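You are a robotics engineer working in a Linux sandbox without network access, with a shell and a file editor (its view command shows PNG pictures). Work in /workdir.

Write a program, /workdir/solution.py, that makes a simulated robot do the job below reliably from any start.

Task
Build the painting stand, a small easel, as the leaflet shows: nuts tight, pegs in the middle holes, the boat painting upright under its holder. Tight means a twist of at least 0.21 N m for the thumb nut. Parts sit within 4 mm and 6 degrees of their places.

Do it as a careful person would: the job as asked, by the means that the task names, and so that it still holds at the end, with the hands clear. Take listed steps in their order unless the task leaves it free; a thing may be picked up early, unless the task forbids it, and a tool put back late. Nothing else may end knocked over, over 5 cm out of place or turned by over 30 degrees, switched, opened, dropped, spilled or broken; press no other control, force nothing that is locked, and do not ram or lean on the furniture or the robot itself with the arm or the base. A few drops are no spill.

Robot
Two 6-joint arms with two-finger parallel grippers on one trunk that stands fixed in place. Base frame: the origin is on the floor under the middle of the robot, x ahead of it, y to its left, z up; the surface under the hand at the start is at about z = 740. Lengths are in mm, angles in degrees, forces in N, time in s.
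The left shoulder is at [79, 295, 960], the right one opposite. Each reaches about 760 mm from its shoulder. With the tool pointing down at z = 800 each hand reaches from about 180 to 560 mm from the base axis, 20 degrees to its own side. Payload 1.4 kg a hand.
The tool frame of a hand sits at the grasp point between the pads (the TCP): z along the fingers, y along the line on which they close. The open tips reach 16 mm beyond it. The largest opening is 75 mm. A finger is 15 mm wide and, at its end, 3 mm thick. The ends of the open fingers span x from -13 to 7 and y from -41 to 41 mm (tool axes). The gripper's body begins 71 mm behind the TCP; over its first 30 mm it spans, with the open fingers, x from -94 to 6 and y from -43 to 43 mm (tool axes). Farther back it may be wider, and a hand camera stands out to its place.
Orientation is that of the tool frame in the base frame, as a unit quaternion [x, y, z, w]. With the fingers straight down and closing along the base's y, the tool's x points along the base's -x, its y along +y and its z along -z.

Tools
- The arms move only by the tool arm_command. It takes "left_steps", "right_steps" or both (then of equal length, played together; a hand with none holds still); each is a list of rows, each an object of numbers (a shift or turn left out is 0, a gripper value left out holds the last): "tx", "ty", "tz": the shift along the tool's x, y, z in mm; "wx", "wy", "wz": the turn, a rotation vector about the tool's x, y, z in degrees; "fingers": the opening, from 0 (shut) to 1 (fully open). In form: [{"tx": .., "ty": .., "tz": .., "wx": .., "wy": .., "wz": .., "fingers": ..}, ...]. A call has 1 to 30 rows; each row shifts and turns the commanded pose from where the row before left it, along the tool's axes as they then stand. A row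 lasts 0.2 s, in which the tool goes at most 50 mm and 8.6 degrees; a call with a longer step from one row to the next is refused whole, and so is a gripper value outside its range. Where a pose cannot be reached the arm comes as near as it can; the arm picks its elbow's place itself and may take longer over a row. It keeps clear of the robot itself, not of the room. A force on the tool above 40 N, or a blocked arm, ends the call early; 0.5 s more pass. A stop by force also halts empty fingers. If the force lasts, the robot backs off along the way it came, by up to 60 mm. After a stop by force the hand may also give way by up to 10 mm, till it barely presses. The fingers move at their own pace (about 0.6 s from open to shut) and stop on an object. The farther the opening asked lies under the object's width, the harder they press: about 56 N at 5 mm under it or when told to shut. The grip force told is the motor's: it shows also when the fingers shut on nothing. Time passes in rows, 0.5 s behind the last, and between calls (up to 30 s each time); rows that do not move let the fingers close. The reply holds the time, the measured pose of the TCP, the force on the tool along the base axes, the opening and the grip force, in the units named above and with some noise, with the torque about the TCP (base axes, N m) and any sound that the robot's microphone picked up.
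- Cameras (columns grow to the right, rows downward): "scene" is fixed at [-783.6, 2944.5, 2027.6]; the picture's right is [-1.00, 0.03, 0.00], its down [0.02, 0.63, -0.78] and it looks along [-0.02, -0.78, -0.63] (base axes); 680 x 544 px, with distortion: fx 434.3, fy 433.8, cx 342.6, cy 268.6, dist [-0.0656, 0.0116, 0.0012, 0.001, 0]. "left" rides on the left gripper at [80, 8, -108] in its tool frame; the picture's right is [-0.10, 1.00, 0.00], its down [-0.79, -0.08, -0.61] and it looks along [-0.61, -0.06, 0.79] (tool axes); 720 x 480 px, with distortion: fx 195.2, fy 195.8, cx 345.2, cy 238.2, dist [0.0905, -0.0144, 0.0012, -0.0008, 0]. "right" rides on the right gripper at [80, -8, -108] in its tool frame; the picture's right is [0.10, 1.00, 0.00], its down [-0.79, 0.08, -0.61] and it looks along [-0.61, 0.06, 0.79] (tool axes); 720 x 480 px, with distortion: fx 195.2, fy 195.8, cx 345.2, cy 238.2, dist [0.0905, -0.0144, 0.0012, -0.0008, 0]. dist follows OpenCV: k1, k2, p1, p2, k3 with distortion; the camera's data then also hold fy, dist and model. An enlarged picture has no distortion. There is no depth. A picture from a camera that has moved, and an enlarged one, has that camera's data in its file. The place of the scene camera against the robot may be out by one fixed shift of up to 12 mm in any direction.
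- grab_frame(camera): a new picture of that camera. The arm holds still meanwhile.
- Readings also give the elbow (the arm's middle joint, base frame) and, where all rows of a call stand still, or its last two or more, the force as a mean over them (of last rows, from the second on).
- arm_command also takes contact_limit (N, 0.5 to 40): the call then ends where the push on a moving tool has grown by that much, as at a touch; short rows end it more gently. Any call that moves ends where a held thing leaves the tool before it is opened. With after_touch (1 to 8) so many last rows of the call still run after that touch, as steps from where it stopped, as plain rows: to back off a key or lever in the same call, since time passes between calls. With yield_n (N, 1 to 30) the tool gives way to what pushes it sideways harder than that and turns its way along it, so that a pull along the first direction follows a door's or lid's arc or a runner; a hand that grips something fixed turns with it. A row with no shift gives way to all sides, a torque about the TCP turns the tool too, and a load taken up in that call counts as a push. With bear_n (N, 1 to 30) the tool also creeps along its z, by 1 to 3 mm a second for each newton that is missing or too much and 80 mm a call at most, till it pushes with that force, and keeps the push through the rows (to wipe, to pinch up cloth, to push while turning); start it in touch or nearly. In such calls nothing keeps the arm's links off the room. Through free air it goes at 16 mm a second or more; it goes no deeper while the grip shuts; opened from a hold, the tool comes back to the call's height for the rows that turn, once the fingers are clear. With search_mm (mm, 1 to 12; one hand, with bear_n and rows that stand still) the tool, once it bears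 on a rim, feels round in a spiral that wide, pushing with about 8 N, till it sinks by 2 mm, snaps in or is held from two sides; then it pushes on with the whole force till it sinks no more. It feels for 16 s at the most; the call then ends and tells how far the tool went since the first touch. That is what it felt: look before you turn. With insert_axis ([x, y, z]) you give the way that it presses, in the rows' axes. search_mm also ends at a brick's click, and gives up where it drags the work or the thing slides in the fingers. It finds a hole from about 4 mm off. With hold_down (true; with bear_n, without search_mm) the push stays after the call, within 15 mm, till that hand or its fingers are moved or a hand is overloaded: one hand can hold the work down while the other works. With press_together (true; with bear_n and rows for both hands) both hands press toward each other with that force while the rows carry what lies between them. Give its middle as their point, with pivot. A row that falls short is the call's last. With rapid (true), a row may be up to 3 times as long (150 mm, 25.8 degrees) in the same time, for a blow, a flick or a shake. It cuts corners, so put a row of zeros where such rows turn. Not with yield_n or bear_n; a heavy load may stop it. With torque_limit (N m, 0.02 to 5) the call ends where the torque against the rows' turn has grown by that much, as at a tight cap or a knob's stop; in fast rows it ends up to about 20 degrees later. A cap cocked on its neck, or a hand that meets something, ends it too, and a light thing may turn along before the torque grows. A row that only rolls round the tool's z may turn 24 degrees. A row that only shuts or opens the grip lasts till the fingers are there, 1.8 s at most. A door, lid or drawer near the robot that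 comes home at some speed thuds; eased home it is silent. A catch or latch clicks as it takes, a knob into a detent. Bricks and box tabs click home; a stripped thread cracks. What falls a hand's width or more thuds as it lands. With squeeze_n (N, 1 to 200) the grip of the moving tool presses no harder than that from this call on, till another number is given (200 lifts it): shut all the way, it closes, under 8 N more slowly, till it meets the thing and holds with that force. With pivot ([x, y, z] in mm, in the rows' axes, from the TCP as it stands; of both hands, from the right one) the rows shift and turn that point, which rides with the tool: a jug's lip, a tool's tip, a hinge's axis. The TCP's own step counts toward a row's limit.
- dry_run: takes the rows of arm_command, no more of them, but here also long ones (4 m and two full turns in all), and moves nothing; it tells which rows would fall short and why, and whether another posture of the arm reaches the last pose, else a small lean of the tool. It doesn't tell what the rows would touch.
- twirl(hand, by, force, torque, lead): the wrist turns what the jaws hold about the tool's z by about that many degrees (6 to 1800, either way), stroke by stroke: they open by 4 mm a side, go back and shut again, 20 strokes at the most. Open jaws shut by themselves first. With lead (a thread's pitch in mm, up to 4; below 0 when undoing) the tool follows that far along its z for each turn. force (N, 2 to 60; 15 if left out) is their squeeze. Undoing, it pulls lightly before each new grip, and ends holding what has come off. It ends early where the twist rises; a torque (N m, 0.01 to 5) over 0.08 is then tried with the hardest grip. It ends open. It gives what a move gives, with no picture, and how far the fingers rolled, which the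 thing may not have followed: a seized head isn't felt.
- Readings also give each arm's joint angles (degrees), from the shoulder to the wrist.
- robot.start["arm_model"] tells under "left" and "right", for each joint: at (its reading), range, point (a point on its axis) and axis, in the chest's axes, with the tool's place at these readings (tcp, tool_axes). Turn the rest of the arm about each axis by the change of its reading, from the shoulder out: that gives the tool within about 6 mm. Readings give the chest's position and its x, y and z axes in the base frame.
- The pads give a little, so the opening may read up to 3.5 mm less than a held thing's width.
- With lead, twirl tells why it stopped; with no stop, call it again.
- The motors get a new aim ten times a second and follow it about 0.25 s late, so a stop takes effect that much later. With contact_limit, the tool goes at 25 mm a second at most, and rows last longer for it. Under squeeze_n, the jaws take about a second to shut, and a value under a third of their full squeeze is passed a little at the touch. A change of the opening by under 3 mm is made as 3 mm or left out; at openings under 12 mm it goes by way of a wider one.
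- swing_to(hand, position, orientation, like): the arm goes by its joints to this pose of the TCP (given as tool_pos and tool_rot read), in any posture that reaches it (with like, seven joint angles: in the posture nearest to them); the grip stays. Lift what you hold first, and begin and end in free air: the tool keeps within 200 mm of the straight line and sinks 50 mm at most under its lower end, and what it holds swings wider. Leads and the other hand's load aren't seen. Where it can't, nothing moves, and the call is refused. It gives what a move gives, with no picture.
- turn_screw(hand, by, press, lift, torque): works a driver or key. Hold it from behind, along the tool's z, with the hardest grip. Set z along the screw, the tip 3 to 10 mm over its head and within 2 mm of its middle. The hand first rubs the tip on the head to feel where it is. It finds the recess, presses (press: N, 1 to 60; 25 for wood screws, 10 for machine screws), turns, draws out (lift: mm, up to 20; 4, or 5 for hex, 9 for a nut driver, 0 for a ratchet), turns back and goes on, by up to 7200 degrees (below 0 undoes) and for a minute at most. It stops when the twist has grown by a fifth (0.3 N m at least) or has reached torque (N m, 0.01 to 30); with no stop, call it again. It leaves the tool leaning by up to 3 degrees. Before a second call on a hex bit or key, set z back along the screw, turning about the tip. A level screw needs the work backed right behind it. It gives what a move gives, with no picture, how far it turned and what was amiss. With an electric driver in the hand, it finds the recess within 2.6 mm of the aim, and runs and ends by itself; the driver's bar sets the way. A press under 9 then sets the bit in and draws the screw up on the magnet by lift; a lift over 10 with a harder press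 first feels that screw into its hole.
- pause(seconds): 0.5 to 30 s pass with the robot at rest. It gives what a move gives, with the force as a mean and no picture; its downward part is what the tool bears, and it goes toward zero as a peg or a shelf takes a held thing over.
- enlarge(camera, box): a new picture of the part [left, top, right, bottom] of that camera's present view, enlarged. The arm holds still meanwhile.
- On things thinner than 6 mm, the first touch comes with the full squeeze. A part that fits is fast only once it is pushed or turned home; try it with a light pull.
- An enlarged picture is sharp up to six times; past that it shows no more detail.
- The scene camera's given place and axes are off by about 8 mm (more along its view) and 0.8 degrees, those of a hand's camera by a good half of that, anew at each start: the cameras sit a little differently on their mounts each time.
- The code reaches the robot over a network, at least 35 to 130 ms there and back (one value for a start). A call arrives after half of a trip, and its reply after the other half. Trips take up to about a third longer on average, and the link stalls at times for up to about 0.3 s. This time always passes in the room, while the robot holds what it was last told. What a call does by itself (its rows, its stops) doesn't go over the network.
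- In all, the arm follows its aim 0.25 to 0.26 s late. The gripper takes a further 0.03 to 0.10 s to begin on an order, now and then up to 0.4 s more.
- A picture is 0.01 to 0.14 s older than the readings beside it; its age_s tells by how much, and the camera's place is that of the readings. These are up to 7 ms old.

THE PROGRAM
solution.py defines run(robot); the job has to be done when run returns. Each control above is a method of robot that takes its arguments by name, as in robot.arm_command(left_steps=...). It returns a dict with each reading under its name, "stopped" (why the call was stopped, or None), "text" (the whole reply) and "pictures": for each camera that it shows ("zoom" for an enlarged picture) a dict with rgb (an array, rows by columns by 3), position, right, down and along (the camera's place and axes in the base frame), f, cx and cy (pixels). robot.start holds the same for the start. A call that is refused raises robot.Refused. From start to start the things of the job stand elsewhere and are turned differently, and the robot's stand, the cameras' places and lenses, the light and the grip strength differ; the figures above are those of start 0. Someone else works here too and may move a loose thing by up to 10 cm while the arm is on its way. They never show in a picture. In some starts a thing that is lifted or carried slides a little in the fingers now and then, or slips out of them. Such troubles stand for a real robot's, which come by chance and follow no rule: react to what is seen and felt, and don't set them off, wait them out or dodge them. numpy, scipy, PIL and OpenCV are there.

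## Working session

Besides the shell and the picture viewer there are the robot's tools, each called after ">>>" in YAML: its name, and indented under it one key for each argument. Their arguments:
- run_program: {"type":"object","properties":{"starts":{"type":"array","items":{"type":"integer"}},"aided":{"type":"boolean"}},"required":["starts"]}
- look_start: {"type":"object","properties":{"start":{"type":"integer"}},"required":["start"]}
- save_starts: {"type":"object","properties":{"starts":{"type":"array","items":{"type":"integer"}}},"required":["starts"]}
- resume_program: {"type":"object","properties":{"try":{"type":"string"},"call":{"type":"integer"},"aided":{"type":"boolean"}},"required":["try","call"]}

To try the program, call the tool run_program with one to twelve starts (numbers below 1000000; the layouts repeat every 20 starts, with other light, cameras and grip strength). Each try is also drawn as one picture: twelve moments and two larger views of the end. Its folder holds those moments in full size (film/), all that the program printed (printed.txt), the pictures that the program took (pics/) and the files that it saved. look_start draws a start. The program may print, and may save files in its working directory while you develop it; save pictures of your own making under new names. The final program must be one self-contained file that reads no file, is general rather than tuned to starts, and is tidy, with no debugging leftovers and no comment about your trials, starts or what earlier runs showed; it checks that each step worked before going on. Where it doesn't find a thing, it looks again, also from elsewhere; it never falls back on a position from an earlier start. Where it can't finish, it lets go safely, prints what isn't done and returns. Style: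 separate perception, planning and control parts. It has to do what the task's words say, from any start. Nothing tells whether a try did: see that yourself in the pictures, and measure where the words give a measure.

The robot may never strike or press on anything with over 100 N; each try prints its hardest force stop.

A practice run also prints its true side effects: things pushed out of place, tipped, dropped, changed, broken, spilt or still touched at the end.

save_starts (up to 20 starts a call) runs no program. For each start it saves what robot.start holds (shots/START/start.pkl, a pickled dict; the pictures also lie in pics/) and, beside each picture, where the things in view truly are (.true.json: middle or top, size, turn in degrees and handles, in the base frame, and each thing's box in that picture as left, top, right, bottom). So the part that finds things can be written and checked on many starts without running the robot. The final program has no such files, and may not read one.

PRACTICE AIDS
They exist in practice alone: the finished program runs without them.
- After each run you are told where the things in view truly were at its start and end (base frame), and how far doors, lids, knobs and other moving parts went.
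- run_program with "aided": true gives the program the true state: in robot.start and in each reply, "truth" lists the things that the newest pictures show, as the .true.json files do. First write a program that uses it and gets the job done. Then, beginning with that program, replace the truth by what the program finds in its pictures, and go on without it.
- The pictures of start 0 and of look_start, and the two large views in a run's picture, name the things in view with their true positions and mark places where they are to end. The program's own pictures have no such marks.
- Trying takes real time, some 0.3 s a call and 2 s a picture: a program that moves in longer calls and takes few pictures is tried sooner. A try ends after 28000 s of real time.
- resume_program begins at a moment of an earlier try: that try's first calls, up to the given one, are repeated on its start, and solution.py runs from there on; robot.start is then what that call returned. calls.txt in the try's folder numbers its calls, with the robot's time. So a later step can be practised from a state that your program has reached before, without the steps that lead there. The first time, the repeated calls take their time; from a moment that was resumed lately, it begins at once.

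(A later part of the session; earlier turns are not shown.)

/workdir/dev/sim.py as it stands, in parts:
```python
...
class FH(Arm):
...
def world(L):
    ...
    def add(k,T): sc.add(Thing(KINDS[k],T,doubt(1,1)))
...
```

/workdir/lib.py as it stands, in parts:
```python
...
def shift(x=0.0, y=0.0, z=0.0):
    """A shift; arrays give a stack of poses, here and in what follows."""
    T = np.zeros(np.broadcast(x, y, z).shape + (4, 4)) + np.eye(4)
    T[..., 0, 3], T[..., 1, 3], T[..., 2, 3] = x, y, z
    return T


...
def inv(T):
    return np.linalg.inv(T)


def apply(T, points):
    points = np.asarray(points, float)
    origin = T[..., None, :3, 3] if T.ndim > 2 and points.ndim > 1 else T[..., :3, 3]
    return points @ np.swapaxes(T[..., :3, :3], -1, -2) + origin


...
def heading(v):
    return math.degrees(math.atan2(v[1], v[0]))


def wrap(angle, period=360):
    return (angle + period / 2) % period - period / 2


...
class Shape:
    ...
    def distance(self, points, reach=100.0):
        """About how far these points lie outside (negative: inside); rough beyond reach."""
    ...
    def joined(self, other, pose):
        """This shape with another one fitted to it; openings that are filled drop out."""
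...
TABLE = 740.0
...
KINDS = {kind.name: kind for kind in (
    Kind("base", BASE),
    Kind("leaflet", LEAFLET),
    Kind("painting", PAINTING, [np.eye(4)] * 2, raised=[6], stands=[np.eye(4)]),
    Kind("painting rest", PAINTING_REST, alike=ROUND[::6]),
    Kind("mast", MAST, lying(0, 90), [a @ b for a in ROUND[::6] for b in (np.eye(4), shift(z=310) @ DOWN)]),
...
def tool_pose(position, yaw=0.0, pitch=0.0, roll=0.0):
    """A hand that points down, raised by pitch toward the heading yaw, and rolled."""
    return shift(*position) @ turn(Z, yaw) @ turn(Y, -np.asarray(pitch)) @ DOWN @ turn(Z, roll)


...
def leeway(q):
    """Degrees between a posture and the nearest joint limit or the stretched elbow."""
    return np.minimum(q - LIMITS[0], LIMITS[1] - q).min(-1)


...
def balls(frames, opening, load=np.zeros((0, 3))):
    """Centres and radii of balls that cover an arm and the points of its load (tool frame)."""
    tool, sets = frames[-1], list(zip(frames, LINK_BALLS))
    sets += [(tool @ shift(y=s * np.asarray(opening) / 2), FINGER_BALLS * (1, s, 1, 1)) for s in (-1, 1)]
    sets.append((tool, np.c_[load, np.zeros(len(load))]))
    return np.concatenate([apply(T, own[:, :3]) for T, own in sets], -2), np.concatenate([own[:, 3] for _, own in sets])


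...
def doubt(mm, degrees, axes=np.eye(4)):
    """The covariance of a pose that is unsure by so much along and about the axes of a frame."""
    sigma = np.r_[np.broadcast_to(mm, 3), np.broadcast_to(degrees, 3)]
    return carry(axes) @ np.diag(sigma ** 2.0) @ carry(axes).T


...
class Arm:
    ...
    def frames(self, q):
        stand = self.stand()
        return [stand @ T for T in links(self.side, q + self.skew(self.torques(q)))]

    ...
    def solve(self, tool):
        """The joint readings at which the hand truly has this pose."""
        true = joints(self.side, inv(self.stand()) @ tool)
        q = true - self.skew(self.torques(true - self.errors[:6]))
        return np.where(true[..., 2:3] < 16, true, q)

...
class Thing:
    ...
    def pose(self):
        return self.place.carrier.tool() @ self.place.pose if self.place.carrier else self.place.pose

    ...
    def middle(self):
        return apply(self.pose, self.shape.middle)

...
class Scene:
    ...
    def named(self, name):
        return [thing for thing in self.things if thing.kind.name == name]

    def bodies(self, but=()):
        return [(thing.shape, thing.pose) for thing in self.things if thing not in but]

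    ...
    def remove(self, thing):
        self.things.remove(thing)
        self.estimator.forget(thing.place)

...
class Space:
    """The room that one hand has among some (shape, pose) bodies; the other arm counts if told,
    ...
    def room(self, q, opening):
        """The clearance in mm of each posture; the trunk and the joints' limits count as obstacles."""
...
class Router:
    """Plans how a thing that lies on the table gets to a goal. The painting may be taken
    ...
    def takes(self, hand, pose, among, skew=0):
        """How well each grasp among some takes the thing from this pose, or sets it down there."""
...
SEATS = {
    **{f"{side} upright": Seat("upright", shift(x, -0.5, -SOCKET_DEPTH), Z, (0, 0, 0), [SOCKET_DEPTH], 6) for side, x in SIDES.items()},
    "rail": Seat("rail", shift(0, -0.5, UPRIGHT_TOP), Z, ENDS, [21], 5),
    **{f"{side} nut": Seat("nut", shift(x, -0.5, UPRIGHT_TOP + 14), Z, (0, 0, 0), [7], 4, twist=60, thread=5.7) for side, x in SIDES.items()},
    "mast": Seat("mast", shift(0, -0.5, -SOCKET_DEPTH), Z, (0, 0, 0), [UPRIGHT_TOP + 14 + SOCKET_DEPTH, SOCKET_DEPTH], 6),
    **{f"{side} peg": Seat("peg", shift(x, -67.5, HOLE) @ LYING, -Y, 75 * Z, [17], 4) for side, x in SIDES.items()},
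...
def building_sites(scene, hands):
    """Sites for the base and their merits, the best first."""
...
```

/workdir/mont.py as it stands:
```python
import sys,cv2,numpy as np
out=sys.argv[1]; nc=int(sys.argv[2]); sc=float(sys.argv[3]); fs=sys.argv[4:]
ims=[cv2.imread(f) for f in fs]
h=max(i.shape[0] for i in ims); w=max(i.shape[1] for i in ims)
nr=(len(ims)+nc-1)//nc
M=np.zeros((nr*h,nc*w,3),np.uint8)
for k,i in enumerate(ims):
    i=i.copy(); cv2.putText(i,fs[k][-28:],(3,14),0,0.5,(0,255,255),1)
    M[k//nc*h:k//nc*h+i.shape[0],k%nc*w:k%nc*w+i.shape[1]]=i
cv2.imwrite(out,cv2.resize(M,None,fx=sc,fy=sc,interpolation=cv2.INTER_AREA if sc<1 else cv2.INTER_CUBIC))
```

```bash
cd /workdir/dev; cat > p3.py <<'E'
from sim import *
for L in range(20):
    sc,H=world(L); t=sc.named('painting')[0]; e=sc.named('base')[0]
    sc.things=[x for x in sc.things if x.kind.name in('painting','painting rest','leaflet','peg rest','holder')]
    r=Router(sc,H,t); o=''
    for sk in (0,8,-8,16,-16,23,-23,27,-27,31,-31):
        m=max(r.takes(h,t.pose,r.every,sk).max() for h in H)
        if np.isfinite(m): o+=f' {sk}:{m:.0f}'
    d=t.middle[:2]-(60,-300)
    print(L,t.middle[:2].round(),'r',np.hypot(*d).round(),'rel yaw',round(wrap(heading(t.pose[:3,1])-heading(np.r_[d,0]))),o)
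E
OMP_NUM_THREADS=1 python3 p3.py
```

```text
0 [ 652. -179.] r 604.0 rel yaw -23  -8:6 -16:6 -23:7 -27:7 31:3 -31:7
1 [ 461. -310.] r 401.0 rel yaw 17  0:7 8:7 -8:7 16:7 -16:7 23:7 -23:7 27:7 -27:7 31:7 -31:7
2 [ 656. -262.] r 597.0 rel yaw -4  -27:6 -31:6
3 [ 564. -225.] r 510.0 rel yaw -6  0:5 8:6 -8:7 16:6 -16:7 23:7 -23:7 27:7 -27:7 31:7 -31:7
4 [ 498. -240.] r 442.0 rel yaw -19  0:7 8:7 -8:7 16:7 -16:7 23:7 -23:7 27:7 -27:7 31:7 -31:7
5 [639. -92.] r 615.0 rel yaw -18  0:5 8:6 16:6 -16:6 23:6 -23:6 27:6 -27:7 31:6 -31:7
6 [ 599. -236.] r 543.0 rel yaw 5  0:5 8:6 16:6 23:7 -23:6 27:7 -27:7 31:7 -31:7
7 [ 548. -203.] r 498.0 rel yaw -39  0:7 8:7 -8:7 16:7 -16:7 23:7 -23:7 27:7 -27:7 31:7 -31:7
8 [ 557. -189.] r 509.0 rel yaw -9  0:6 8:6 -8:7 16:6 -16:7 23:7 -23:7 27:7 -27:7 31:7 -31:7
9 [ 680. -321.] r 620.0 rel yaw 12  16:3 23:6 27:6 31:6
10 [ 627. -272.] r 568.0 rel yaw -13  -16:6 -23:7 -27:7 -31:7
11 [ 540. -248.] r 483.0 rel yaw -23  0:7 8:7 -8:7 16:7 -16:7 23:6 -23:7 27:7 -27:7 31:7 -31:7
12 [ 510. -314.] r 450.0 rel yaw -8  0:7 8:7 -8:7 16:7 -16:7 23:7 -23:7 27:7 -27:7 31:7 -31:7
13 [ 641. -428.] r 595.0 rel yaw 39  0:7 8:7 -8:6 16:7 23:7 27:7 31:7
14 [ 494. -432.] r 454.0 rel yaw 9  0:7 8:7 -8:7 16:7 -16:7 23:7 -23:7 27:7 -27:7 31:7 -31:7
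15 [ 469. -229.] r 415.0 rel yaw -4  0:7 8:7 -8:7 16:7 -16:7 23:7 -23:7 27:7 -27:7 31:7 -31:7
16 [ 485. -233.] r 430.0 rel yaw -25  0:7 8:7 -8:7 16:7 -16:7 23:7 -23:7 27:7 -27:7 31:7 -31:7
17 [ 489. -398.] r 440.0 rel yaw 18  0:7 8:7 -8:7 16:7 -16:7 23:7 -23:7 27:7 -27:7 31:7 -31:7
18 [ 679. -321.] r 619.0 rel yaw -25  -8:6 -16:6 -23:7 -27:7 -31:7
19 [ 514. -240.] r 458.0 rel yaw -46  0:7 8:7 -8:7 16:7 -16:7 23:7 -23:7 27:7 -27:7 31:7 -31:7
```

>>> run_program:
  starts: [7,10,13,25]

```text
start 7: the program ran to its end; ended at 1667 s after 930 calls; force stops 0; side effects: none; picture: runs/042_start7/film.png
truly, at the start (base frame, mm): easel base middle [308.0, -38.0, 775.0], turned 78.0 degrees; easel upright middle [275.0, 268.0, 749.0], turned -3.0 degrees; ledge peg middle [318.0, -265.0, 758.0], turned -74.0 degrees; easel upright middle [361.0, 325.0, 749.0], turned 8.0 degrees; ledge peg middle [335.0, -324.0, 758.0], turned -74.0 degrees; easel mast middle [220.0, 314.0, 746.0], turned 0.0 degrees; cross rail middle [523.0, 155.0, 747.0], turned -81.0 degrees; canvas ledge middle [429.0, 284.0, 755.0], turned -90.0 degrees; canvas holder middle [409.0, -427.0, 751.0], turned -64.0 degrees; boat painting middle [548.0, -203.0, 836.0], turned -118.0 degrees; thumb nut middle [232.0, -259.0, 747.0], turned -56.0 degrees; thumb nut middle [256.0, -399.0, 747.0], turned -107.0 degrees; peg rest middle [323.0, -296.0, 749.0], turned -74.0 degrees; slotted rest middle [548.0, -203.0, 755.0], turned -118.0 degrees
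truly, at the end (base frame, mm): easel base middle [334.0, -15.0, 775.0], turned -85.0 degrees; easel upright middle [325.0, 85.0, 871.0], turned 95.0 degrees; ledge peg middle [309.0, -117.0, 844.0], turned -95.0 degrees; easel upright middle [343.0, -114.0, 871.0], turned 95.0 degrees; ledge peg middle [291.0, 81.0, 844.0], turned -90.0 degrees; easel mast middle [341.0, -14.0, 920.0], turned -85.0 degrees; cross rail middle [347.0, -14.0, 962.0], turned -85.0 degrees; canvas ledge middle [300.0, -18.0, 856.0], turned -85.0 degrees; canvas holder middle [348.0, -14.0, 1042.0], turned -85.0 degrees; boat painting middle [325.0, -18.0, 950.0], turned -86.0 degrees; thumb nut middle [339.0, 86.0, 976.0], turned -16.0 degrees; thumb nut middle [358.0, -113.0, 976.0], turned -138.0 degrees; peg rest middle [323.0, -297.0, 749.0], turned -73.0 degrees; slotted rest middle [542.0, -201.0, 755.0], turned -118.0 degrees
Trouble: the base is not where it was
result upright [-0.   0.4  1. ] [-0.4  0.  -0.2]
result upright [0.1 0.2 2.5] [-0.5  0.2  0.2]
result rail [ 0.7 -0.1  0.2] [ 0.3  0.3 -0.2]
result nut [ 0.  -0.9  1.5] [-1.  -0.7  1.6]
result nut [-0.6  0.5  0.1] [ 0.4 -0.7 -0.3]
result mast [-0.9 -0.3  1.3] [-0.7 -0.2 -0.4]
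result peg [-2.2  2.8 -0.4] [ 0.7  0.4 -0. ]
result peg [-1.2  1.   1.6] [ 2.3 -0.6  0. ]
result ledge [-0.4  0.4 -1.8] [ 3.1 -0.1  0. ]
result painting [1.2 2.6 0.2] [ 0.4 -0.3 -1.9]
result holder [ 1.5  2.5 -1.3] [-2.3 -0.2 -0.2]
BUILT

start 10: the program ran to its end; ended at 1699 s after 1030 calls; force stops 0; side effects: none; picture: runs/042_start10/film.png
truly, at the start (base frame, mm): easel base middle [438.0, -50.0, 775.0], turned -86.0 degrees; easel upright middle [327.0, 247.0, 749.0], turned -2.0 degrees; ledge peg middle [397.0, -265.0, 758.0], turned -88.0 degrees; easel upright middle [380.0, 245.0, 749.0], turned 1.0 degrees; ledge peg middle [399.0, -326.0, 758.0], turned -88.0 degrees; easel mast middle [251.0, 206.0, 746.0], turned 9.0 degrees; cross rail middle [430.0, 251.0, 747.0], turned -94.0 degrees; canvas ledge middle [508.0, 241.0, 755.0], turned 91.0 degrees; canvas holder middle [363.0, -515.0, 751.0], turned -113.0 degrees; boat painting middle [627.0, -272.0, 836.0], turned -100.0 degrees; thumb nut middle [504.0, -276.0, 747.0], turned -79.0 degrees; thumb nut middle [433.0, -430.0, 747.0], turned -51.0 degrees; peg rest middle [394.0, -296.0, 749.0], turned -88.0 degrees
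truly, at the end (base frame, mm): easel base middle [363.0, -70.0, 775.0], turned -79.0 degrees; easel upright middle [383.0, -168.0, 871.0], turned 101.0 degrees; ledge peg middle [311.0, 23.0, 844.0], turned -83.0 degrees; easel upright middle [344.0, 29.0, 871.0], turned 101.0 degrees; ledge peg middle [348.0, -174.0, 844.0], turned -81.0 degrees; easel mast middle [371.0, -68.0, 920.0], turned -79.0 degrees; cross rail middle [376.0, -67.0, 962.0], turned -79.0 degrees; canvas ledge middle [328.0, -75.0, 857.0], turned -79.0 degrees; canvas holder middle [377.0, -66.0, 1042.0], turned -79.0 degrees; boat painting middle [355.0, -71.0, 950.0], turned -79.0 degrees; thumb nut middle [397.0, -165.0, 976.0], turned 43.0 degrees; thumb nut middle [359.0, 31.0, 976.0], turned -117.0 degrees; peg rest middle [393.0, -295.0, 749.0], turned -89.0 degrees
result upright [0.2 0.3 1.3] [-0.2 -0.   0.1]
result upright [-0.   0.2  0.4] [-0.8  0.1 -0.3]
result rail [ 0.2 -0.2  0.4] [0.1 0.1 0.1]
result nut [-1.1 -0.6 -0.3] [ 0.4 -0.7  1.1]
result nut [-0.7  0.5  0.1] [-0.7  0.2  0.2]
result mast [-2.5 -0.2  1. ] [-0.1  0.1 -0.3]
result peg [-3.8  2.9 -2.2] [-0.9 -0.9 -0.1]
result peg [-2.5  3.3 -0.8] [ 1.2 -0.6  0.1]
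result ledge [-1.3 -0.2 -2.8] [3.3 0.1 0.1]
result painting [0.8 3.1 0.8] [-0.4 -0.   0.6]
result holder [-0.   3.  -0.5] [-1.8 -0.5 -0.5]
BUILT

start 13: the program ran to its end; ended at 1525 s after 670 calls; force stops 0; side effects: none; picture: runs/042_start13/film.png
truly, at the start (base frame, mm): easel base middle [491.0, -129.0, 775.0], turned 79.0 degrees; easel upright middle [440.0, 163.0, 749.0], turned -4.0 degrees; ledge peg middle [500.0, -348.0, 758.0], turned -91.0 degrees; easel upright middle [500.0, 154.0, 749.0], turned -6.0 degrees; ledge peg middle [500.0, -409.0, 758.0], turned -91.0 degrees; easel mast middle [381.0, 225.0, 746.0], turned 0.0 degrees; cross rail middle [559.0, 174.0, 747.0], turned -89.0 degrees; canvas ledge middle [629.0, 168.0, 755.0], turned -83.0 degrees; canvas holder middle [387.0, -519.0, 751.0], turned -14.0 degrees; boat painting middle [641.0, -428.0, 836.0], turned -63.0 degrees; thumb nut middle [337.0, -325.0, 747.0], turned 145.0 degrees; thumb nut middle [648.0, -534.0, 747.0], turned -9.0 degrees; peg rest middle [496.0, -379.0, 749.0], turned -91.0 degrees
truly, at the end (base frame, mm): easel base middle [320.0, -104.0, 774.0], turned -112.0 degrees; easel upright middle [355.0, -12.0, 871.0], turned 68.0 degrees; ledge peg middle [500.0, -348.0, 758.0], turned -91.0 degrees; easel upright middle [280.0, -197.0, 869.0], turned 68.0 degrees; ledge peg middle [500.0, -409.0, 758.0], turned -91.0 degrees; easel mast middle [381.0, 225.0, 746.0], turned 0.0 degrees; cross rail middle [328.0, -110.0, 961.0], turned -112.0 degrees; canvas ledge middle [629.0, 168.0, 755.0], turned -83.0 degrees; canvas holder middle [387.0, -519.0, 751.0], turned -14.0 degrees; boat painting middle [641.0, -428.0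, 836.0], turned -63.0 degrees; thumb nut middle [648.0, -534.0, 747.0], turned -9.0 degrees; peg rest middle [496.0, -379.0, 749.0], turned -91.0 degrees; slotted rest middle [641.0, -428.0, 755.0], turned -63.0 degrees
result upright [0.3 0.1 1.1] [-0.3  0.   0.1]
result upright [-0.2  0.5  1.1] [-0.7 -0.2  1.1]
result rail [0.8 0.4 0.9] [ 2.1 -0.1  0.4]
Trouble: the nut has not stayed on the easel
Trouble: the nut is not to be found
Trouble: the nut is not to be found
Trouble: the nut is not to be found
Trouble: the nut is not to be found
Trouble: the nut is not to be found
Trouble: the nut is not to be found
NOT DONE left nut

start 25: the program ran to its end; ended at 1354 s after 643 calls; force stops 1, the hardest at 40 N; side effects: none; picture: runs/042_start25/film.png
truly, at the start (base frame, mm): easel base middle [450.0, 92.0, 775.0], turned 89.0 degrees; easel upright middle [340.0, 406.0, 749.0], turned -4.0 degrees; ledge peg middle [414.0, -82.0, 758.0], turned -109.0 degrees; easel upright middle [408.0, 398.0, 749.0], turned 1.0 degrees; ledge peg middle [394.0, -140.0, 758.0], turned -109.0 degrees; easel mast middle [255.0, 369.0, 746.0], turned -8.0 degrees; cross rail middle [449.0, 398.0, 747.0], turned -90.0 degrees; canvas ledge middle [506.0, 411.0, 755.0], turned -88.0 degrees; canvas holder middle [463.0, -238.0, 751.0], turned 114.0 degrees; boat painting middle [639.0, -92.0, 836.0], turned -88.0 degrees; thumb nut middle [256.0, -282.0, 747.0], turned 136.0 degrees; peg rest middle [400.0, -109.0, 749.0], turned -109.0 degrees
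truly, at the end (base frame, mm): easel base middle [369.0, 123.0, 775.0], turned -96.0 degrees; easel upright middle [379.0, 223.0, 871.0], turned 84.0 degrees; ledge peg middle [414.0, -82.0, 758.0], turned -109.0 degrees; easel upright middle [360.0, 24.0, 871.0], turned 84.0 degrees; ledge peg middle [394.0, -140.0, 758.0], turned -109.0 degrees; easel mast middle [255.0, 369.0, 746.0], turned -8.0 degrees; cross rail middle [383.0, 122.0, 962.0], turned 85.0 degrees; canvas ledge middle [506.0, 411.0, 755.0], turned -88.0 degrees; canvas holder middle [463.0, -238.0, 751.0], turned 114.0 degrees; boat painting middle [639.0, -92.0, 836.0], turned -88.0 degrees; thumb nut middle [652.0, 30.0, 754.0], turned -146.0 degrees; thumb nut middle [393.0, 221.0, 976.0], turned -158.0 degrees; peg rest middle [400.0, -109.0, 749.0], turned -109.0 degrees
result upright [-0.  -0.2  0.9] [-0.3  0.1 -0.2]
result upright [-0.2  0.1  1. ] [ 0.  -0.  -0.1]
result rail [-4.3 -0.1  0.3] [ 0.  -0.8 -0. ]
result nut [-0.8  1.4 -1.9] [-0.7 -0.3  0.4]
Trouble: the nut is not where it was
Trouble: the nut is not where it was
Trouble: the nut is not where it was
Trouble: the nut is not to be found
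Trouble: the nut is not to be found
Trouble: the nut is not to be found
Trouble: the nut is not to be found
NOT DONE right nut
```

```bash
cd /workdir; awk '/CP right upright/{f=1} f' runs/042_start13/log.txt | head -75 | cut -c1-150; echo; awk '/CP left nut/{f=1} f' runs/042_start25/log.txt | head -30 | cut -c1-190; grep -n "^\[(" runs/042_start25/log.txt | cut -c1-400
```

```text
CP right upright call=149 t=250
[149] take rail left m=6.8 last=True at [555. 187. 759.] z=[ 0. -6. -8.] w=24.0 skew=0
  s25 l rail 0.50/220 [ 7.8 -2.4  2.8 -0.3  0.1  0.2] x10 
  colours 0.59
  s26 l rail* 0.29/145 [-0.4 -0.  -1.4 -0.  -0.6 -0. ] rail* 0.29/145 [-0.4 -0.  -1.4 -0.  -0.6 -0. ] x-1 NO
  width 23.4
  s27 l rail* 0.13/143 [ 0.1  0.4  0.1 -0.2 -0.6 -0.1] rail* 0.11/164 [-0.9  0.5  0.5 -0.3  2.1 -0.6] x-1 NO
  s28 l base 0.70/129 [-1.6 -2.8  1.   0.3  0.2  0.1] rail* 0.14/145 [-0.4  0.5  0.1 -0.2 -0.4 -0.2] rail* 0.12/163 [-0.5  0.5  0.6 -0.3  1.9 -0.6] x1
  s29 r base 0.56/437 [-0.3  0.5  0.7 -0.4  0.1 -0. ] rail* 0.80/216 [-6.8 -0.1  0.7 -0.8 -0.6 -0.1] x4 
  s30 r base 0.52/838 [ 1.1 -1.1 -2.9 -0.4 -0.4  0.2] rail* 0.35/218 [ 0.8 -1.1 -3.7  0.5  0.1  0.5] rail* 0.40/214 [ 2.5 -2.  -4.4  0.1  0.1  0.5] x8
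  s31 r base 0.63/553 [-1.5 -0.6  0.5  0.   0.1 -0. ] rail* 0.44/149 [ 0.4 -0.5  0.   0.5 -0.   0.2] x4 
    [-0.1  0.8 23.4] 0 [-0.5 -1.  -1.7]
    [-0.1  0.3 19.1] 0 [1.1 2.3 0. ]
    [ 0.7  1.4 14.1] 0 [2.4 2.9 1.8]
    [0.3 1.3 6.9] 0 [1.8 3.1 0.9]
    [0.5 0.7 0.7] 0 [3.3 4.  2.1]
    [0.6 1.  0.3] 0 [3.3 4.1 2.3]
    [ 0.8  0.4 -0.6] 2 [-4.9 -5.  -1.7]
    [ 0.4  0.7 -0.9] 4 [1.8 0.2 6.6]
    [ 0.4  0.2 -1.1] 5 [-1.  -0.8  1.8]
  s32 l rail* 0.28/176 [-1.2  0.1 -2.6  0.7 -0.3 -0.4] rail* 0.28/176 [-1.2  0.2 -2.6  0.7 -0.3 -0.4] x-1 NO
  s33 l base 0.61/217 [-0.5  1.8 -0.4  0.2 -0.  -0.1] rail* 0.26/178 [-1.2  0.1 -2.6  0.6 -0.3 -0.4] rail* 0.26/179 [-1.2  0.1 -2.7  0.7 -0.3 -0.4] x1
  s34 r base 0.51/519 [ 1.8 -1.1 -0.3 -0.1 -0.  -0.2] rail* 0.73/165 [-1.9 -0.8  0.1  1.7 -0.1  0.2] x6 
  pushed 0.7 
  s35 l base 0.60/261 [ 0.2  0.7 -1.9  0.2 -0.   0.3] rail 0.29/189 [-0.  -0.8 -0.9 -0.5  0.1  0. ] rail 0.29/189 [-0.1 -0.8 -0.9 -0.7  0.1  0. ] x1 N
  s36 r base 0.54/501 [-0.2 -0.2  0.9 -0.1 -0.  -0.3] rail 0.74/180 [-1.2 -1.5  0.1  2.1 -0.1  0.9] x2 
result rail [0.8 0.4 0.9] [ 2.1 -0.1  0.4]
CP rail call=197 t=330
[197] take nut right m=5.7 last=True at [ 328. -327.  760.] z=[ 2.  4. -9.] w=28.0 skew=0
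  s37 r nut 0.83/101 [-0.3 -0.1  0.4  0.9 -0.4 -0.4] x3 
  s38 r nut* 0.77/88 [ 0.5  0.6  0.5  0.5 -0.   0.2] x0 
  width 26.9
  s39 r nut* 0.94/87 [ 0.8  1.5 -1.   0.6 -0.3 -0. ] x1 
  s40 r base 0.44/287 [-0.8 -1.3 -0.7 -0.6  0.1 -0.3] nut* 0.86/75 [-0.1 -0.1 -0.1 -0.6  0.5  0.1] x4 
  s41 r base 0.32/73 [ 0.5 -0.5 -0.1 -0.4  0.   0.1] base 0.30/74 [ 0.4 -0.8 -0.1 -0.5 -0.  -0.1] nut* 0.90/65 [ 0.4  0.7 -0.5  0.1 -0.   0. ] x1 NO
    [0.2 0.5 7.1] 0 [-2.8  2.9  2.2]
    [0.  0.5 6.9] 0 [-2.4  2.2  3. ]
    [ 0.4 -0.   6.7] 2 [ 1.9 -3.6 -1.7]
    [ 0.7 -0.1  6.2] 4 [ 1.9 -3.5  0.2]
  s42 r nut* 0.92/88 [-0.1 -0.1  0.1  0.1 -0.1 -0. ] x0 
  s43 r base 0.33/69 [ 0.3 -1.  -0.2 -0.4 -0.1  0. ] base 0.33/69 [ 0.3 -1.  -0.1 -0.4 -0.1  0. ] nut* 0.88/64 [ 0.3  0.5 -0.3  0.3 -0.2 -0.1] x0 NO
  s44 l base 0.50/456 [ 1.2  0.4 -0.1  0.3 -0.1  0.6] nut* 0.62/37 [-2.6 -2.5  0.5 -0.8  0.7 -0.2] x6 
  pushed 7.6 
  s45 r base 0.61/268 [ 1.2 -0.6  1.5 -0.5 -0.5 -0.4] nut* 0.85/76 [ 0.1 -0.2  0.3 -0.1  0.1  0.1] x2 
  s46 r base 0.56/275 [ 0.4 -1.   2.5 -0.3 -0.  -0.4] nut* 0.87/76 [-0.2 -0.3  0.2  0.4 -0.  -0. ] x3 
   pull 6.3 6.7 0.771470483957232
    [0.3 0.1 4.4] 0 [-1.8  1.7  2.3]
    [-0.1 -1.1  4. ] 2 [-1.5  1.4  2.1]
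    [ 0.4 -1.3  3.7] 4 [ 1.1 -0.3  0.2]
  s47 r base 0.61/268 [ 0.   0.4 -2.4  0.1  0.1  0.1] nut 0.82/98 [-0.  -0.3 -0.1  0.7  0.1 -0.6] x2 
  [338] stopped: stopped in row 12 (right hand): the torque grew by the amount asked; the commanded pose is now the measured one
   twists 0.2 [0.0, -0.0, 0.07, 0.2, 0.1, 0.13, 0.2, 0.25, 0.22, 0.16, 0.17, 0.22, 0.27, 0.27, 0.23]
  s48 r base 0.15/224 [ 1.3  3.9  2.7 -0.1 -0.3  0. ] base 0.15/221 [ 3.1  5.   2.7 -0.5 -1.   1.2] nut 0.80/95 [-7.5 -5.9  0.9  2.3 -3.7 -0.7] x16 NO
  s49 l base 0.08/630 [-1.8  2.4 -1.1  1.3  1.   0.3] base 0.06/623 [-1.1  0.7 -1.2  0.9  1.8 -0.1] nut 0.41/68 [ 0.9 -1.  -0.6 -0.6 -0.7  0.1] x1 NO
  s50 l base 0.11/255 [ 5.6 -2.   2.3  0.5 -0.1 -0.1] base 0.34/238 [  2.3 -25.2  -1.8  -1.5   4.6   1.9] nut 0.61/57 [ 6.2 -1.2  0.4  0.2  0.9  1.3] 
  s51 l base 0.18/311 [ 2.8 -5.9 -1.1  0.9  0.8 -1.5] base 0.30/308 [-9.1 -8.9 -3.3  2.2  2.4 -0.9] nut 0.54/49 [-2.2 -4.2 -0.2 -0.4  0.3  0.1] x8 NO
Trouble: the nut has not stayed on the easel
  s52 r base 0.08/801 [-3.7  2.8  0.6  1.2  0.5  0.5] base 0.10/780 [-1.4  7.5 -5.8 -0.7  3.2  1.7] x-1 NO
[374] search base[ 351. -105.  858.]
  s53 r base 0.48/1054 [ 1.1 -3.8  2.6  0.5  0.3 -0.4] x13 
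  s54 r base 0.50/609 [-1.3 -1.   1.3  0.8  0.3  0.2] x13 
[378] search nut[364. -12. 974.]
Trouble: the nut is not to be found
  s55 r base 0.52/891 [-0.8 -0.1  0.8  0.3  0.1  0.4] x2 
[427] search nut[364. -12. 974.]
Trouble: the nut is not to be found
  s56 r base 0.52/891 [0.  0.6 0.5 0.1 0.1 0. ] x1 
[476] search nut[364. -12. 974.]
Trouble: the nut is not to be found
  s57 r base 0.53/894 [-0.2  0.2  0.1  0.1  0.   0. ] x0 
[525] search nut[364. -12. 974.]
Trouble: the nut is not to be found
  s58 r base 0.56/809 [-0.9  0.3  0.9  0.   0.1 -0.2] x1 
[574] search nut[364. -12. 974.]
Trouble: the nut is not to be found

CP left nut call=376 t=669
[376] drag nut[661.   6. 747.]
  s49 l nut 0.84/111 [ 0.9  0.5 -2.9  0.5 -0.3 -3.7] x4 
  [386] stopped: stopped in row 3 (left hand): the force on the tool passed its limit at 40 N (the readings are from after the stop); the commanded pose is now the measured one
  s50 l nut 0.07/107 [ 0.2 -2.3  2.5 -0.  -0.2 -1.8] nut 0.08/119 [  1.2 -19.2   1.8   6.8   0.8  -1.2] x-1 NO
Trouble: the nut is not where it was
  s51 l base 0.58/891 [ 1.6  0.7 -1.3  0.  -0.   0.2] x2 
[398] search nut[637.  49. 746.]
  s52 l nut 0.51/54 [ 3.6 -2.5 -1.3 -0.2 -0.5 -0.4] x2 
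  s53 l nut 0.47/44 [-1.  -1.1  1.1 -0.5  0.1  0.1] nut 0.65/44 [-0.8 -2.6 -0.2 -7.9  0.   3.4] x1 
[403] drag nut[662.   2. 747.]
  s54 l nut 0.79/107 [ 2.2  2.6 -0.8  7.  -0.9  5.5] x20 
  colours 0.22
Trouble: the nut is not where it was
  s55 l base 0.58/893 [-0.4 -0.1 -0.3  0.  -0.  -0. ] x0 
[411] search nut[663.   5. 746.]
  s56 l nut 0.50/66 [ 2.6  0.7 -0.7 -1.4  0.2  3.3] x10 
  s57 l nut 0.53/44 [-2.9  0.5  0.9 -0.5  0.1 -0.5] x4 
[415] drag nut[663.   3. 747.]
  s58 l nut 0.81/103 [ 0.3  2.1 -1.   0.1 -0.5 -0.6] x2 
  colours 0.33
  s59 l nut 0.25/95 [ 16.1 -20.2  -1.5   0.4  -0.1  -0.6] nut 0.28/109 [  6.3 -16.7   4.2  -0.1  -7.2   4.6] x-1 NO
Trouble: the nut is not where it was
  s60 l base 0.58/895 [ 0.2  0.1  0.2 -0.   0.   0.1] x0 
[437] search nut[638.  48. 746.]
Trouble: the nut is not to be found
  s61 l base 0.58/890 [-0.1  1.   0.6  0.1  0.  -0.2] x1 
[489] search nut[638.  48. 746.]
Trouble: the nut is not to be found
  s62 l base 0.58/888 [ 0.6 -0.8 -0.4 -0.  -0.1  0. ] x0 
1:[('base', 445, 90), ('painting', 630, -94), ('painting rest', 633, -93), ('mast', 252, 368), ('upright', 403, 396), ('upright', 335, 405), ('rail', 444, 395), ('ledge', 501, 409), ('peg rest', 395, -111), ('peg', 410, -84), ('peg', 390, -141), ('holder', 456, -238), ('nut', 250, -282), ('nut', 660, 7)] lost []
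```

```bash
cd /workdir/dev; cat > p4.py <<'E'
from sim import *
np.set_printoptions(precision=1,suppress=True,linewidth=160)
for L in (2,5,13):
    sc,H=world(L)
    if L==5: sc.add(Thing(KINDS['nut'],shift(666,8,TABLE),doubt(1,1)))
    t=max(sc.named('nut'),key=lambda t:t.middle[0]); print(L,t.middle,sc.named('painting')[0].middle)
    for h in H:
        d=(t.middle-h.root[:3,3]*0-(60,300*h.side,0))[:2]; r=np.hypot(*d)
        if r>720: continue
        print(' ',h.name,r.round())
        for p in (30,35,40,45,50):
            T=shift(*t.middle[:2],749.5)@tool_pose((0,0,0),heading(np.r_[d,0]),p)@shift(1,0,-12.5)
            q=h.solve(T); c,rad=balls(h.frames(q),43); g=c[:,2]-TABLE-rad
            print('   ',p,q,'lee',leeway(q).round(1),'table',g.min().round(1),g.argmin(),'room',Space(h,sc.bodies(but=(t,)),other=False).room(q,43))
E
OMP_NUM_THREADS=1 python3 p4.py; cd ..; python3 mont.py v/a.png 2 0.8 runs/042_start25/s49.jpg runs/042_start25/s50.jpg runs/042_start25/s58.jpg runs/042_start25/s59.jpg
```

```text
2 [675. -31. 747.] [ 656. -262.  836.]
  left 698.0
    30 [28.3 87.1 13.8 49.1 90.   0. ] lee -12.2 table -9.8 29 room [-66.2]
    35 [28.3 87.9 13.8 43.4 90.   0. ] lee -12.2 table -9.0 29 room [-66.2]
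    40 [28.3 88.9 13.8 37.4 90.   0. ] lee -12.2 table -8.6 29 room [-66.2]
    45 [28.3 90.1 13.8 31.1 90.   0. ] lee -12.2 table -8.9 29 room [-66.2]
    50 [28.3 84.3 27.1 17.2 90.   0. ] lee 1.1 table -1.4 28 room [-36.]
  right 671.0
    30 [23.6 86.9 13.8 49.3 90.  -0. ] lee -12.2 table -8.5 29 room [-66.2]
    35 [23.6 87.7 13.8 43.5 90.  -0. ] lee -12.2 table -8.0 29 room [-66.2]
    40 [23.6 88.8 13.8 37.4 90.  -0. ] lee -12.2 table -8.1 29 room [-66.2]
    45 [23.6 76.7 39.7 17.4 90.  -0. ] lee 13.7 table 1.9 29 room [-2.3]
    50 [23.6 71.6 53.3  3.7 90.  -0. ] lee 27.3 table -1.4 28 room [-4.4]
5 [666.   8. 747.] [639. -92. 836.]
  left 673.0
    30 [25.7 87.  13.8 49.3 90.   0. ] lee -12.2 table -8.6 29 room [-66.2]
    35 [25.7 87.8 13.8 43.5 90.   0. ] lee -12.2 table -8.1 29 room [-66.2]
    40 [25.7 88.8 13.8 37.4 90.  -0. ] lee -12.2 table -8.1 29 room [-66.2]
    45 [25.7 77.4 38.2 18.1 90.  -0. ] lee 12.2 table 1.9 29 room [-9.1]
    50 [25.7 72.1 52.4  4.2 90.  -0. ] lee 26.4 table -1.4 28 room [-18.2]
  right 680.0
    30 [26.9 87.  13.8 49.2 90.  -0. ] lee -12.2 table -8.9 29 room [-66.2]
    35 [26.9 87.8 13.8 43.4 90.   0. ] lee -12.2 table -8.3 29 room [-66.2]
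    40 [26.9 88.8 13.8 37.4 90.   0. ] lee -12.2 table -8.3 29 room [-66.2]
    45 [26.9 81.8 29.2 22.7 90.   0. ] lee 3.2 table 1.9 29 room [-31.2]
    50 [26.9 74.5 47.3  6.8 90.   0. ] lee 21.3 table -1.4 28 room [-27.8]
13 [ 648. -534.  747.] [ 641. -428.  836.]
  right 633.0
    30 [-21.7  86.7  13.8  49.5  90.    0. ] lee -12.2 table -6.5 29 room [-66.2]
    35 [-21.7  74.4  39.1  30.3  90.   -0. ] lee 13.1 table 2.6 29 room [-3.5]
    40 [-21.7  68.   54.7  16.1  90.    0. ] lee 28.7 table 2.2 29 room [-5.]
    45 [-21.7  64.2  65.3   4.2  90.    0. ] lee 39.3 table 1.9 29 room [-2.5]
    50 [-21.7  62.   73.6  -6.9  90.    0. ] lee 47.6 table -1.3 28 room [-4.3]
```

View /workdir/v/a.png

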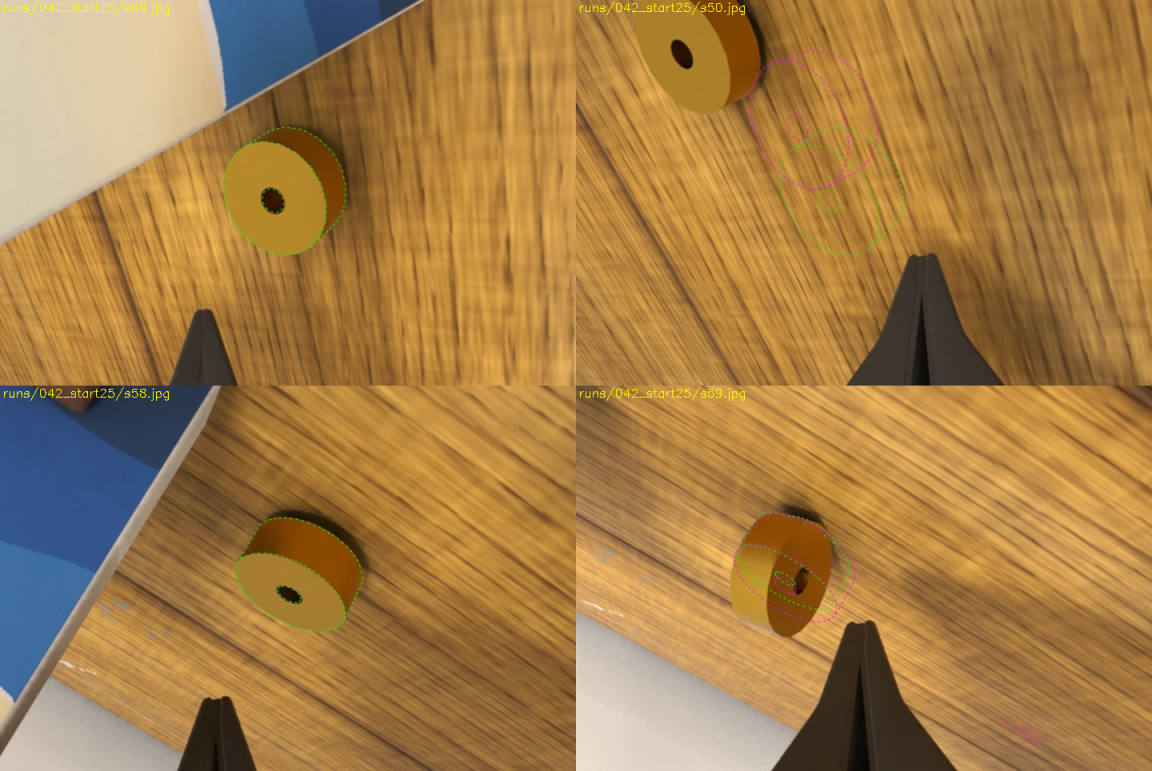

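```bash
cd /workdir/dev; cat > p4.py <<'E'
from sim import *
np.set_printoptions(precision=1,suppress=True,linewidth=160)
for L in (2,5,13):
    sc,H=world(L)
    if L==5: sc.add(Thing(KINDS['nut'],shift(666,8,TABLE),doubt(1,1)))
    e=sc.named('base')[0]; e.place.pose=building_sites(sc,H)[0][0]
    for name in ('left upright','right upright','rail'):
        t=sc.named(SEATS[name].kind.name)[0]; sc.things.remove(t); e.shape=e.shape.joined(t.shape,SEATS[name].pose)
    t=max(sc.named('nut'),key=lambda t:t.middle[0]); print(L,t.middle,'site',e.pose[:2,3])
    for h in H:
        d=(t.middle-(60,300*h.side,0))[:2]; r=np.hypot(*d)
        if r>700: continue
        print(' ',h.name,r.round())
        for p in (35,40,44,47):
          res=[]
          for dy in range(-30,31,5):
            T=shift(*t.middle[:2],749.5)@tool_pose((0,0,0),heading(np.r_[d,0])+dy,p)@shift(1,0,-12.5)
            q=h.solve(T); c,rad=balls(h.frames(q),43); wide=rad+np.where(rad>20,3,0)
            gs=[((c[:,2]-TABLE-wide),'table')]+[(x.shape.distance(apply(inv(x.pose),c),100)-wide,x.kind.name) for x in sc.things if x is not t]
            g,n=min(gs,key=lambda a:a[0].min())
            if leeway(q)>1: res.append((round(g.min(),1),dy,n,int(g.argmin()),round(float(leeway(q)))))
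          print('   ',p,sorted(res)[::-1][:3])
E
OMP_NUM_THREADS=1 python3 p4.py | sed 's/np.float64//g'; cd ..; sed -n 386,392p runs/042_start25/calls.txt; ls runs/042_start25/film
```

```text
2 [675. -31. 747.] site [353.   0.]
  left 698.0
    35 []
    40 []
    44 []
    47 []
  right 671.0
    35 []
    40 []
    44 [((0.9), 15, 'base', 5, 3), ((-2.0), 10, 'base', 5, 7), ((-2.0), 0, 'base', 5, 10)]
    47 [((1.8), 20, 'table', 29, 11), ((1.8), 15, 'table', 29, 15), ((1.3), 10, 'base', 5, 18)]
5 [666.   8. 747.] site [395. 135.]
  left 673.0
    35 []
    40 []
    44 [((-6.6), -10, 'base', 5, 5), ((-8.2), -5, 'painting', 12, 7), ((-10.1), 0, 'painting', 12, 8)]
    47 [((-7.4), 0, 'painting', 49, 19), ((-7.4), -25, 'base', 5, 3), ((-7.5), -5, 'painting', 50, 18)]
  right 680.0
    35 []
    40 []
    44 []
    47 [((-23.2), -15, 'painting', 15, 6), ((-25.4), -10, 'painting', 15, 10), ((-27.3), 10, 'painting', 21, 10)]
13 [ 648. -534.  747.] site [ 353. -105.]
  right 633.0
    35 [((-3.5), 0, 'painting', 17, 13), ((-3.9), 5, 'painting', 14, 13), ((-5.0), -5, 'painting', 17, 13)]
    40 [((-2.7), 15, 'painting', 14, 26), ((-3.9), 10, 'painting', 14, 27), ((-4.3), -10, 'painting', 14, 27)]
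    44 [((-1.2), 30, 'painting', 72, 26), ((-1.6), 5, 'painting', 14, 37), ((-3.1), 10, 'painting', 72, 36)]
    47 [((1.8), 30, 'table', 29, 32), ((1.3), 25, 'painting', 72, 35), ((-1.2), 20, 'painting', 72, 38)]
386 682.7 s arm_command
387 684.2 s arm_command
388 685.4 s arm_command
389 686.6 s arm_command
390 687.8 s arm_command
391 689.0 s arm_command
392 690.7 s arm_command
00_0s.png
01_49s.png
02_103s.png
03_148s.png
04_215s.png
05_310s.png
06_485s.png
07_669s.png
08_829s.png
09_974s.png
10_1209s.png
11_1354s.png
```

```bash
cd /workdir; grep -h twists runs/04[0-2]*/log.txt runs/03[6-9]*/log.txt | cut -c4-140
```

```text
twists 0.19 [0.0, -0.05, -0.03, 0.03, 0.1, 0.12, 0.13, 0.22, 0.24, 0.24, 0.3, 0.3, 0.43]
twists 0.12 [0.0, -0.07, -0.05, -0.04, -0.02, -0.04, -0.05, -0.06, -0.07, -0.07, -0.08, -0.08, -0.06, -0.03, -0.07]
twists 0.12 [0.0, 0.06, 0.1, 0.16, 0.17, 0.22, 0.31, 0.29, 0.34]
twists 0.11 [0.0, 0.0, 0.02, 0.14, 0.21, 0.24, 0.39]
twists 0.18 [0.0, -0.07, -0.02, 0.02, 0.03, 0.08, 0.05, 0.11, 0.13, 0.16, 0.18, 0.25, 0.27, 0.27, 0.44]
twists 0.14 [0.0, 0.11, 0.14, 0.22, 0.25, 0.26, 0.33, 0.38]
twists 0.17 [0.0, -0.02, 0.09, 0.05, 0.15, 0.19, 0.26, 0.29, 0.36]
twists 0.07 [0.0, 0.13, 0.18, 0.27, 0.28, 0.33, 0.34]
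twists 0.14 [0.0, 0.15, 0.08, 0.01, 0.08, 0.2, 0.26, 0.34, 0.33]
twists 0.12 [0.0, 0.12, 0.17, 0.14, 0.26, 0.3, 0.36]
twists 0.16 [0.0, 0.02, 0.08, 0.21, 0.15, 0.16, 0.05, 0.14, 0.18, 0.24, 0.32, 0.39]
twists 0.1 [0.0, 0.12, 0.15, 0.17, 0.23, 0.3, 0.48]
twists 0.13 [0.0, -0.01, -0.0, -0.05, -0.07, -0.02, -0.01, -0.03, -0.02, -0.01, -0.08, -0.02, 0.0, -0.08, -0.07]
twists 0.16 [0.0, -0.06, -0.22, -0.09, -0.06, -0.02, -0.01, -0.08, -0.1, -0.04, -0.11, -0.16, -0.08, -0.05, -0.08]
twists 0.15 [0.0, -0.11, -0.04, -0.07, -0.04, 0.02, -0.01, -0.03, -0.09, -0.05, -0.06, -0.1, -0.07, -0.04, -0.12]
twists 0.17 [0.0, 0.06, 0.17, 0.15, 0.21, 0.22, 0.26, 0.27, 0.31, 0.32]
twists 0.17 [0.0, -0.09, -0.03, -0.09, -0.03, -0.04, -0.02, -0.11, -0.04, -0.06, -0.11, -0.13, -0.05, -0.03, -0.09]
twists 0.17 [0.0, -0.1, -0.1, -0.06, -0.06, -0.0, 0.0, -0.0, -0.02, -0.09, -0.07, -0.06, -0.05, -0.09, -0.08]
twists 0.17 [0.0, -0.01, 0.04, 0.17, 0.1, 0.16, 0.24, 0.25, 0.32, 0.35]
twists 0.2 [0.0, -0.0, 0.07, 0.2, 0.1, 0.13, 0.2, 0.25, 0.22, 0.16, 0.17, 0.22, 0.27, 0.27, 0.23]
twists 0.12 [0.0, 0.09, 0.18, 0.26, 0.29, 0.28, 0.38]
twists 0.07 [0.0, 0.16, 0.25, 0.23, 0.32, 0.34]
twists 0.12 [0.0, -0.07, -0.02, -0.03, -0.06, -0.05, -0.05, -0.08, -0.05, -0.01, -0.06, -0.07, -0.07, -0.03, -0.02]
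twists 0.13 [0.0, 0.04, -0.01, 0.06, 0.1, 0.18, 0.15, 0.18, 0.23, 0.32, 0.51]
twists 0.1 [0.0, 0.08, 0.1, 0.15, 0.23, 0.27, 0.26, 0.3, 0.38]
twists 0.12 [0.0, 0.0, 0.03, 0.02, 0.07, 0.05, 0.09, 0.13, 0.16, 0.2, 0.25, 0.24, 0.23, 0.26, 0.33]
twists 0.17 [0.0, -0.08, -0.1, -0.08, -0.07, -0.1, -0.06, -0.08, -0.11, -0.04, -0.09, -0.07, -0.06, -0.07, -0.09]
twists 0.18 [0.0, 0.04, 0.09, 0.1, 0.13, 0.12, 0.24, 0.22, 0.28, 0.36]
twists 0.13 [0.0, 0.07, 0.11, 0.14, -0.01, 0.26, 0.24, 0.38]
twists 0.1 [0.0, 0.08, 0.1, 0.12, 0.19, 0.22, 0.35, 0.33]
twists 0.14 [0.0, 0.05, 0.08, 0.24, 0.09, 0.14, 0.18, 0.19, 0.21, 0.24, 0.29, 0.36]
```

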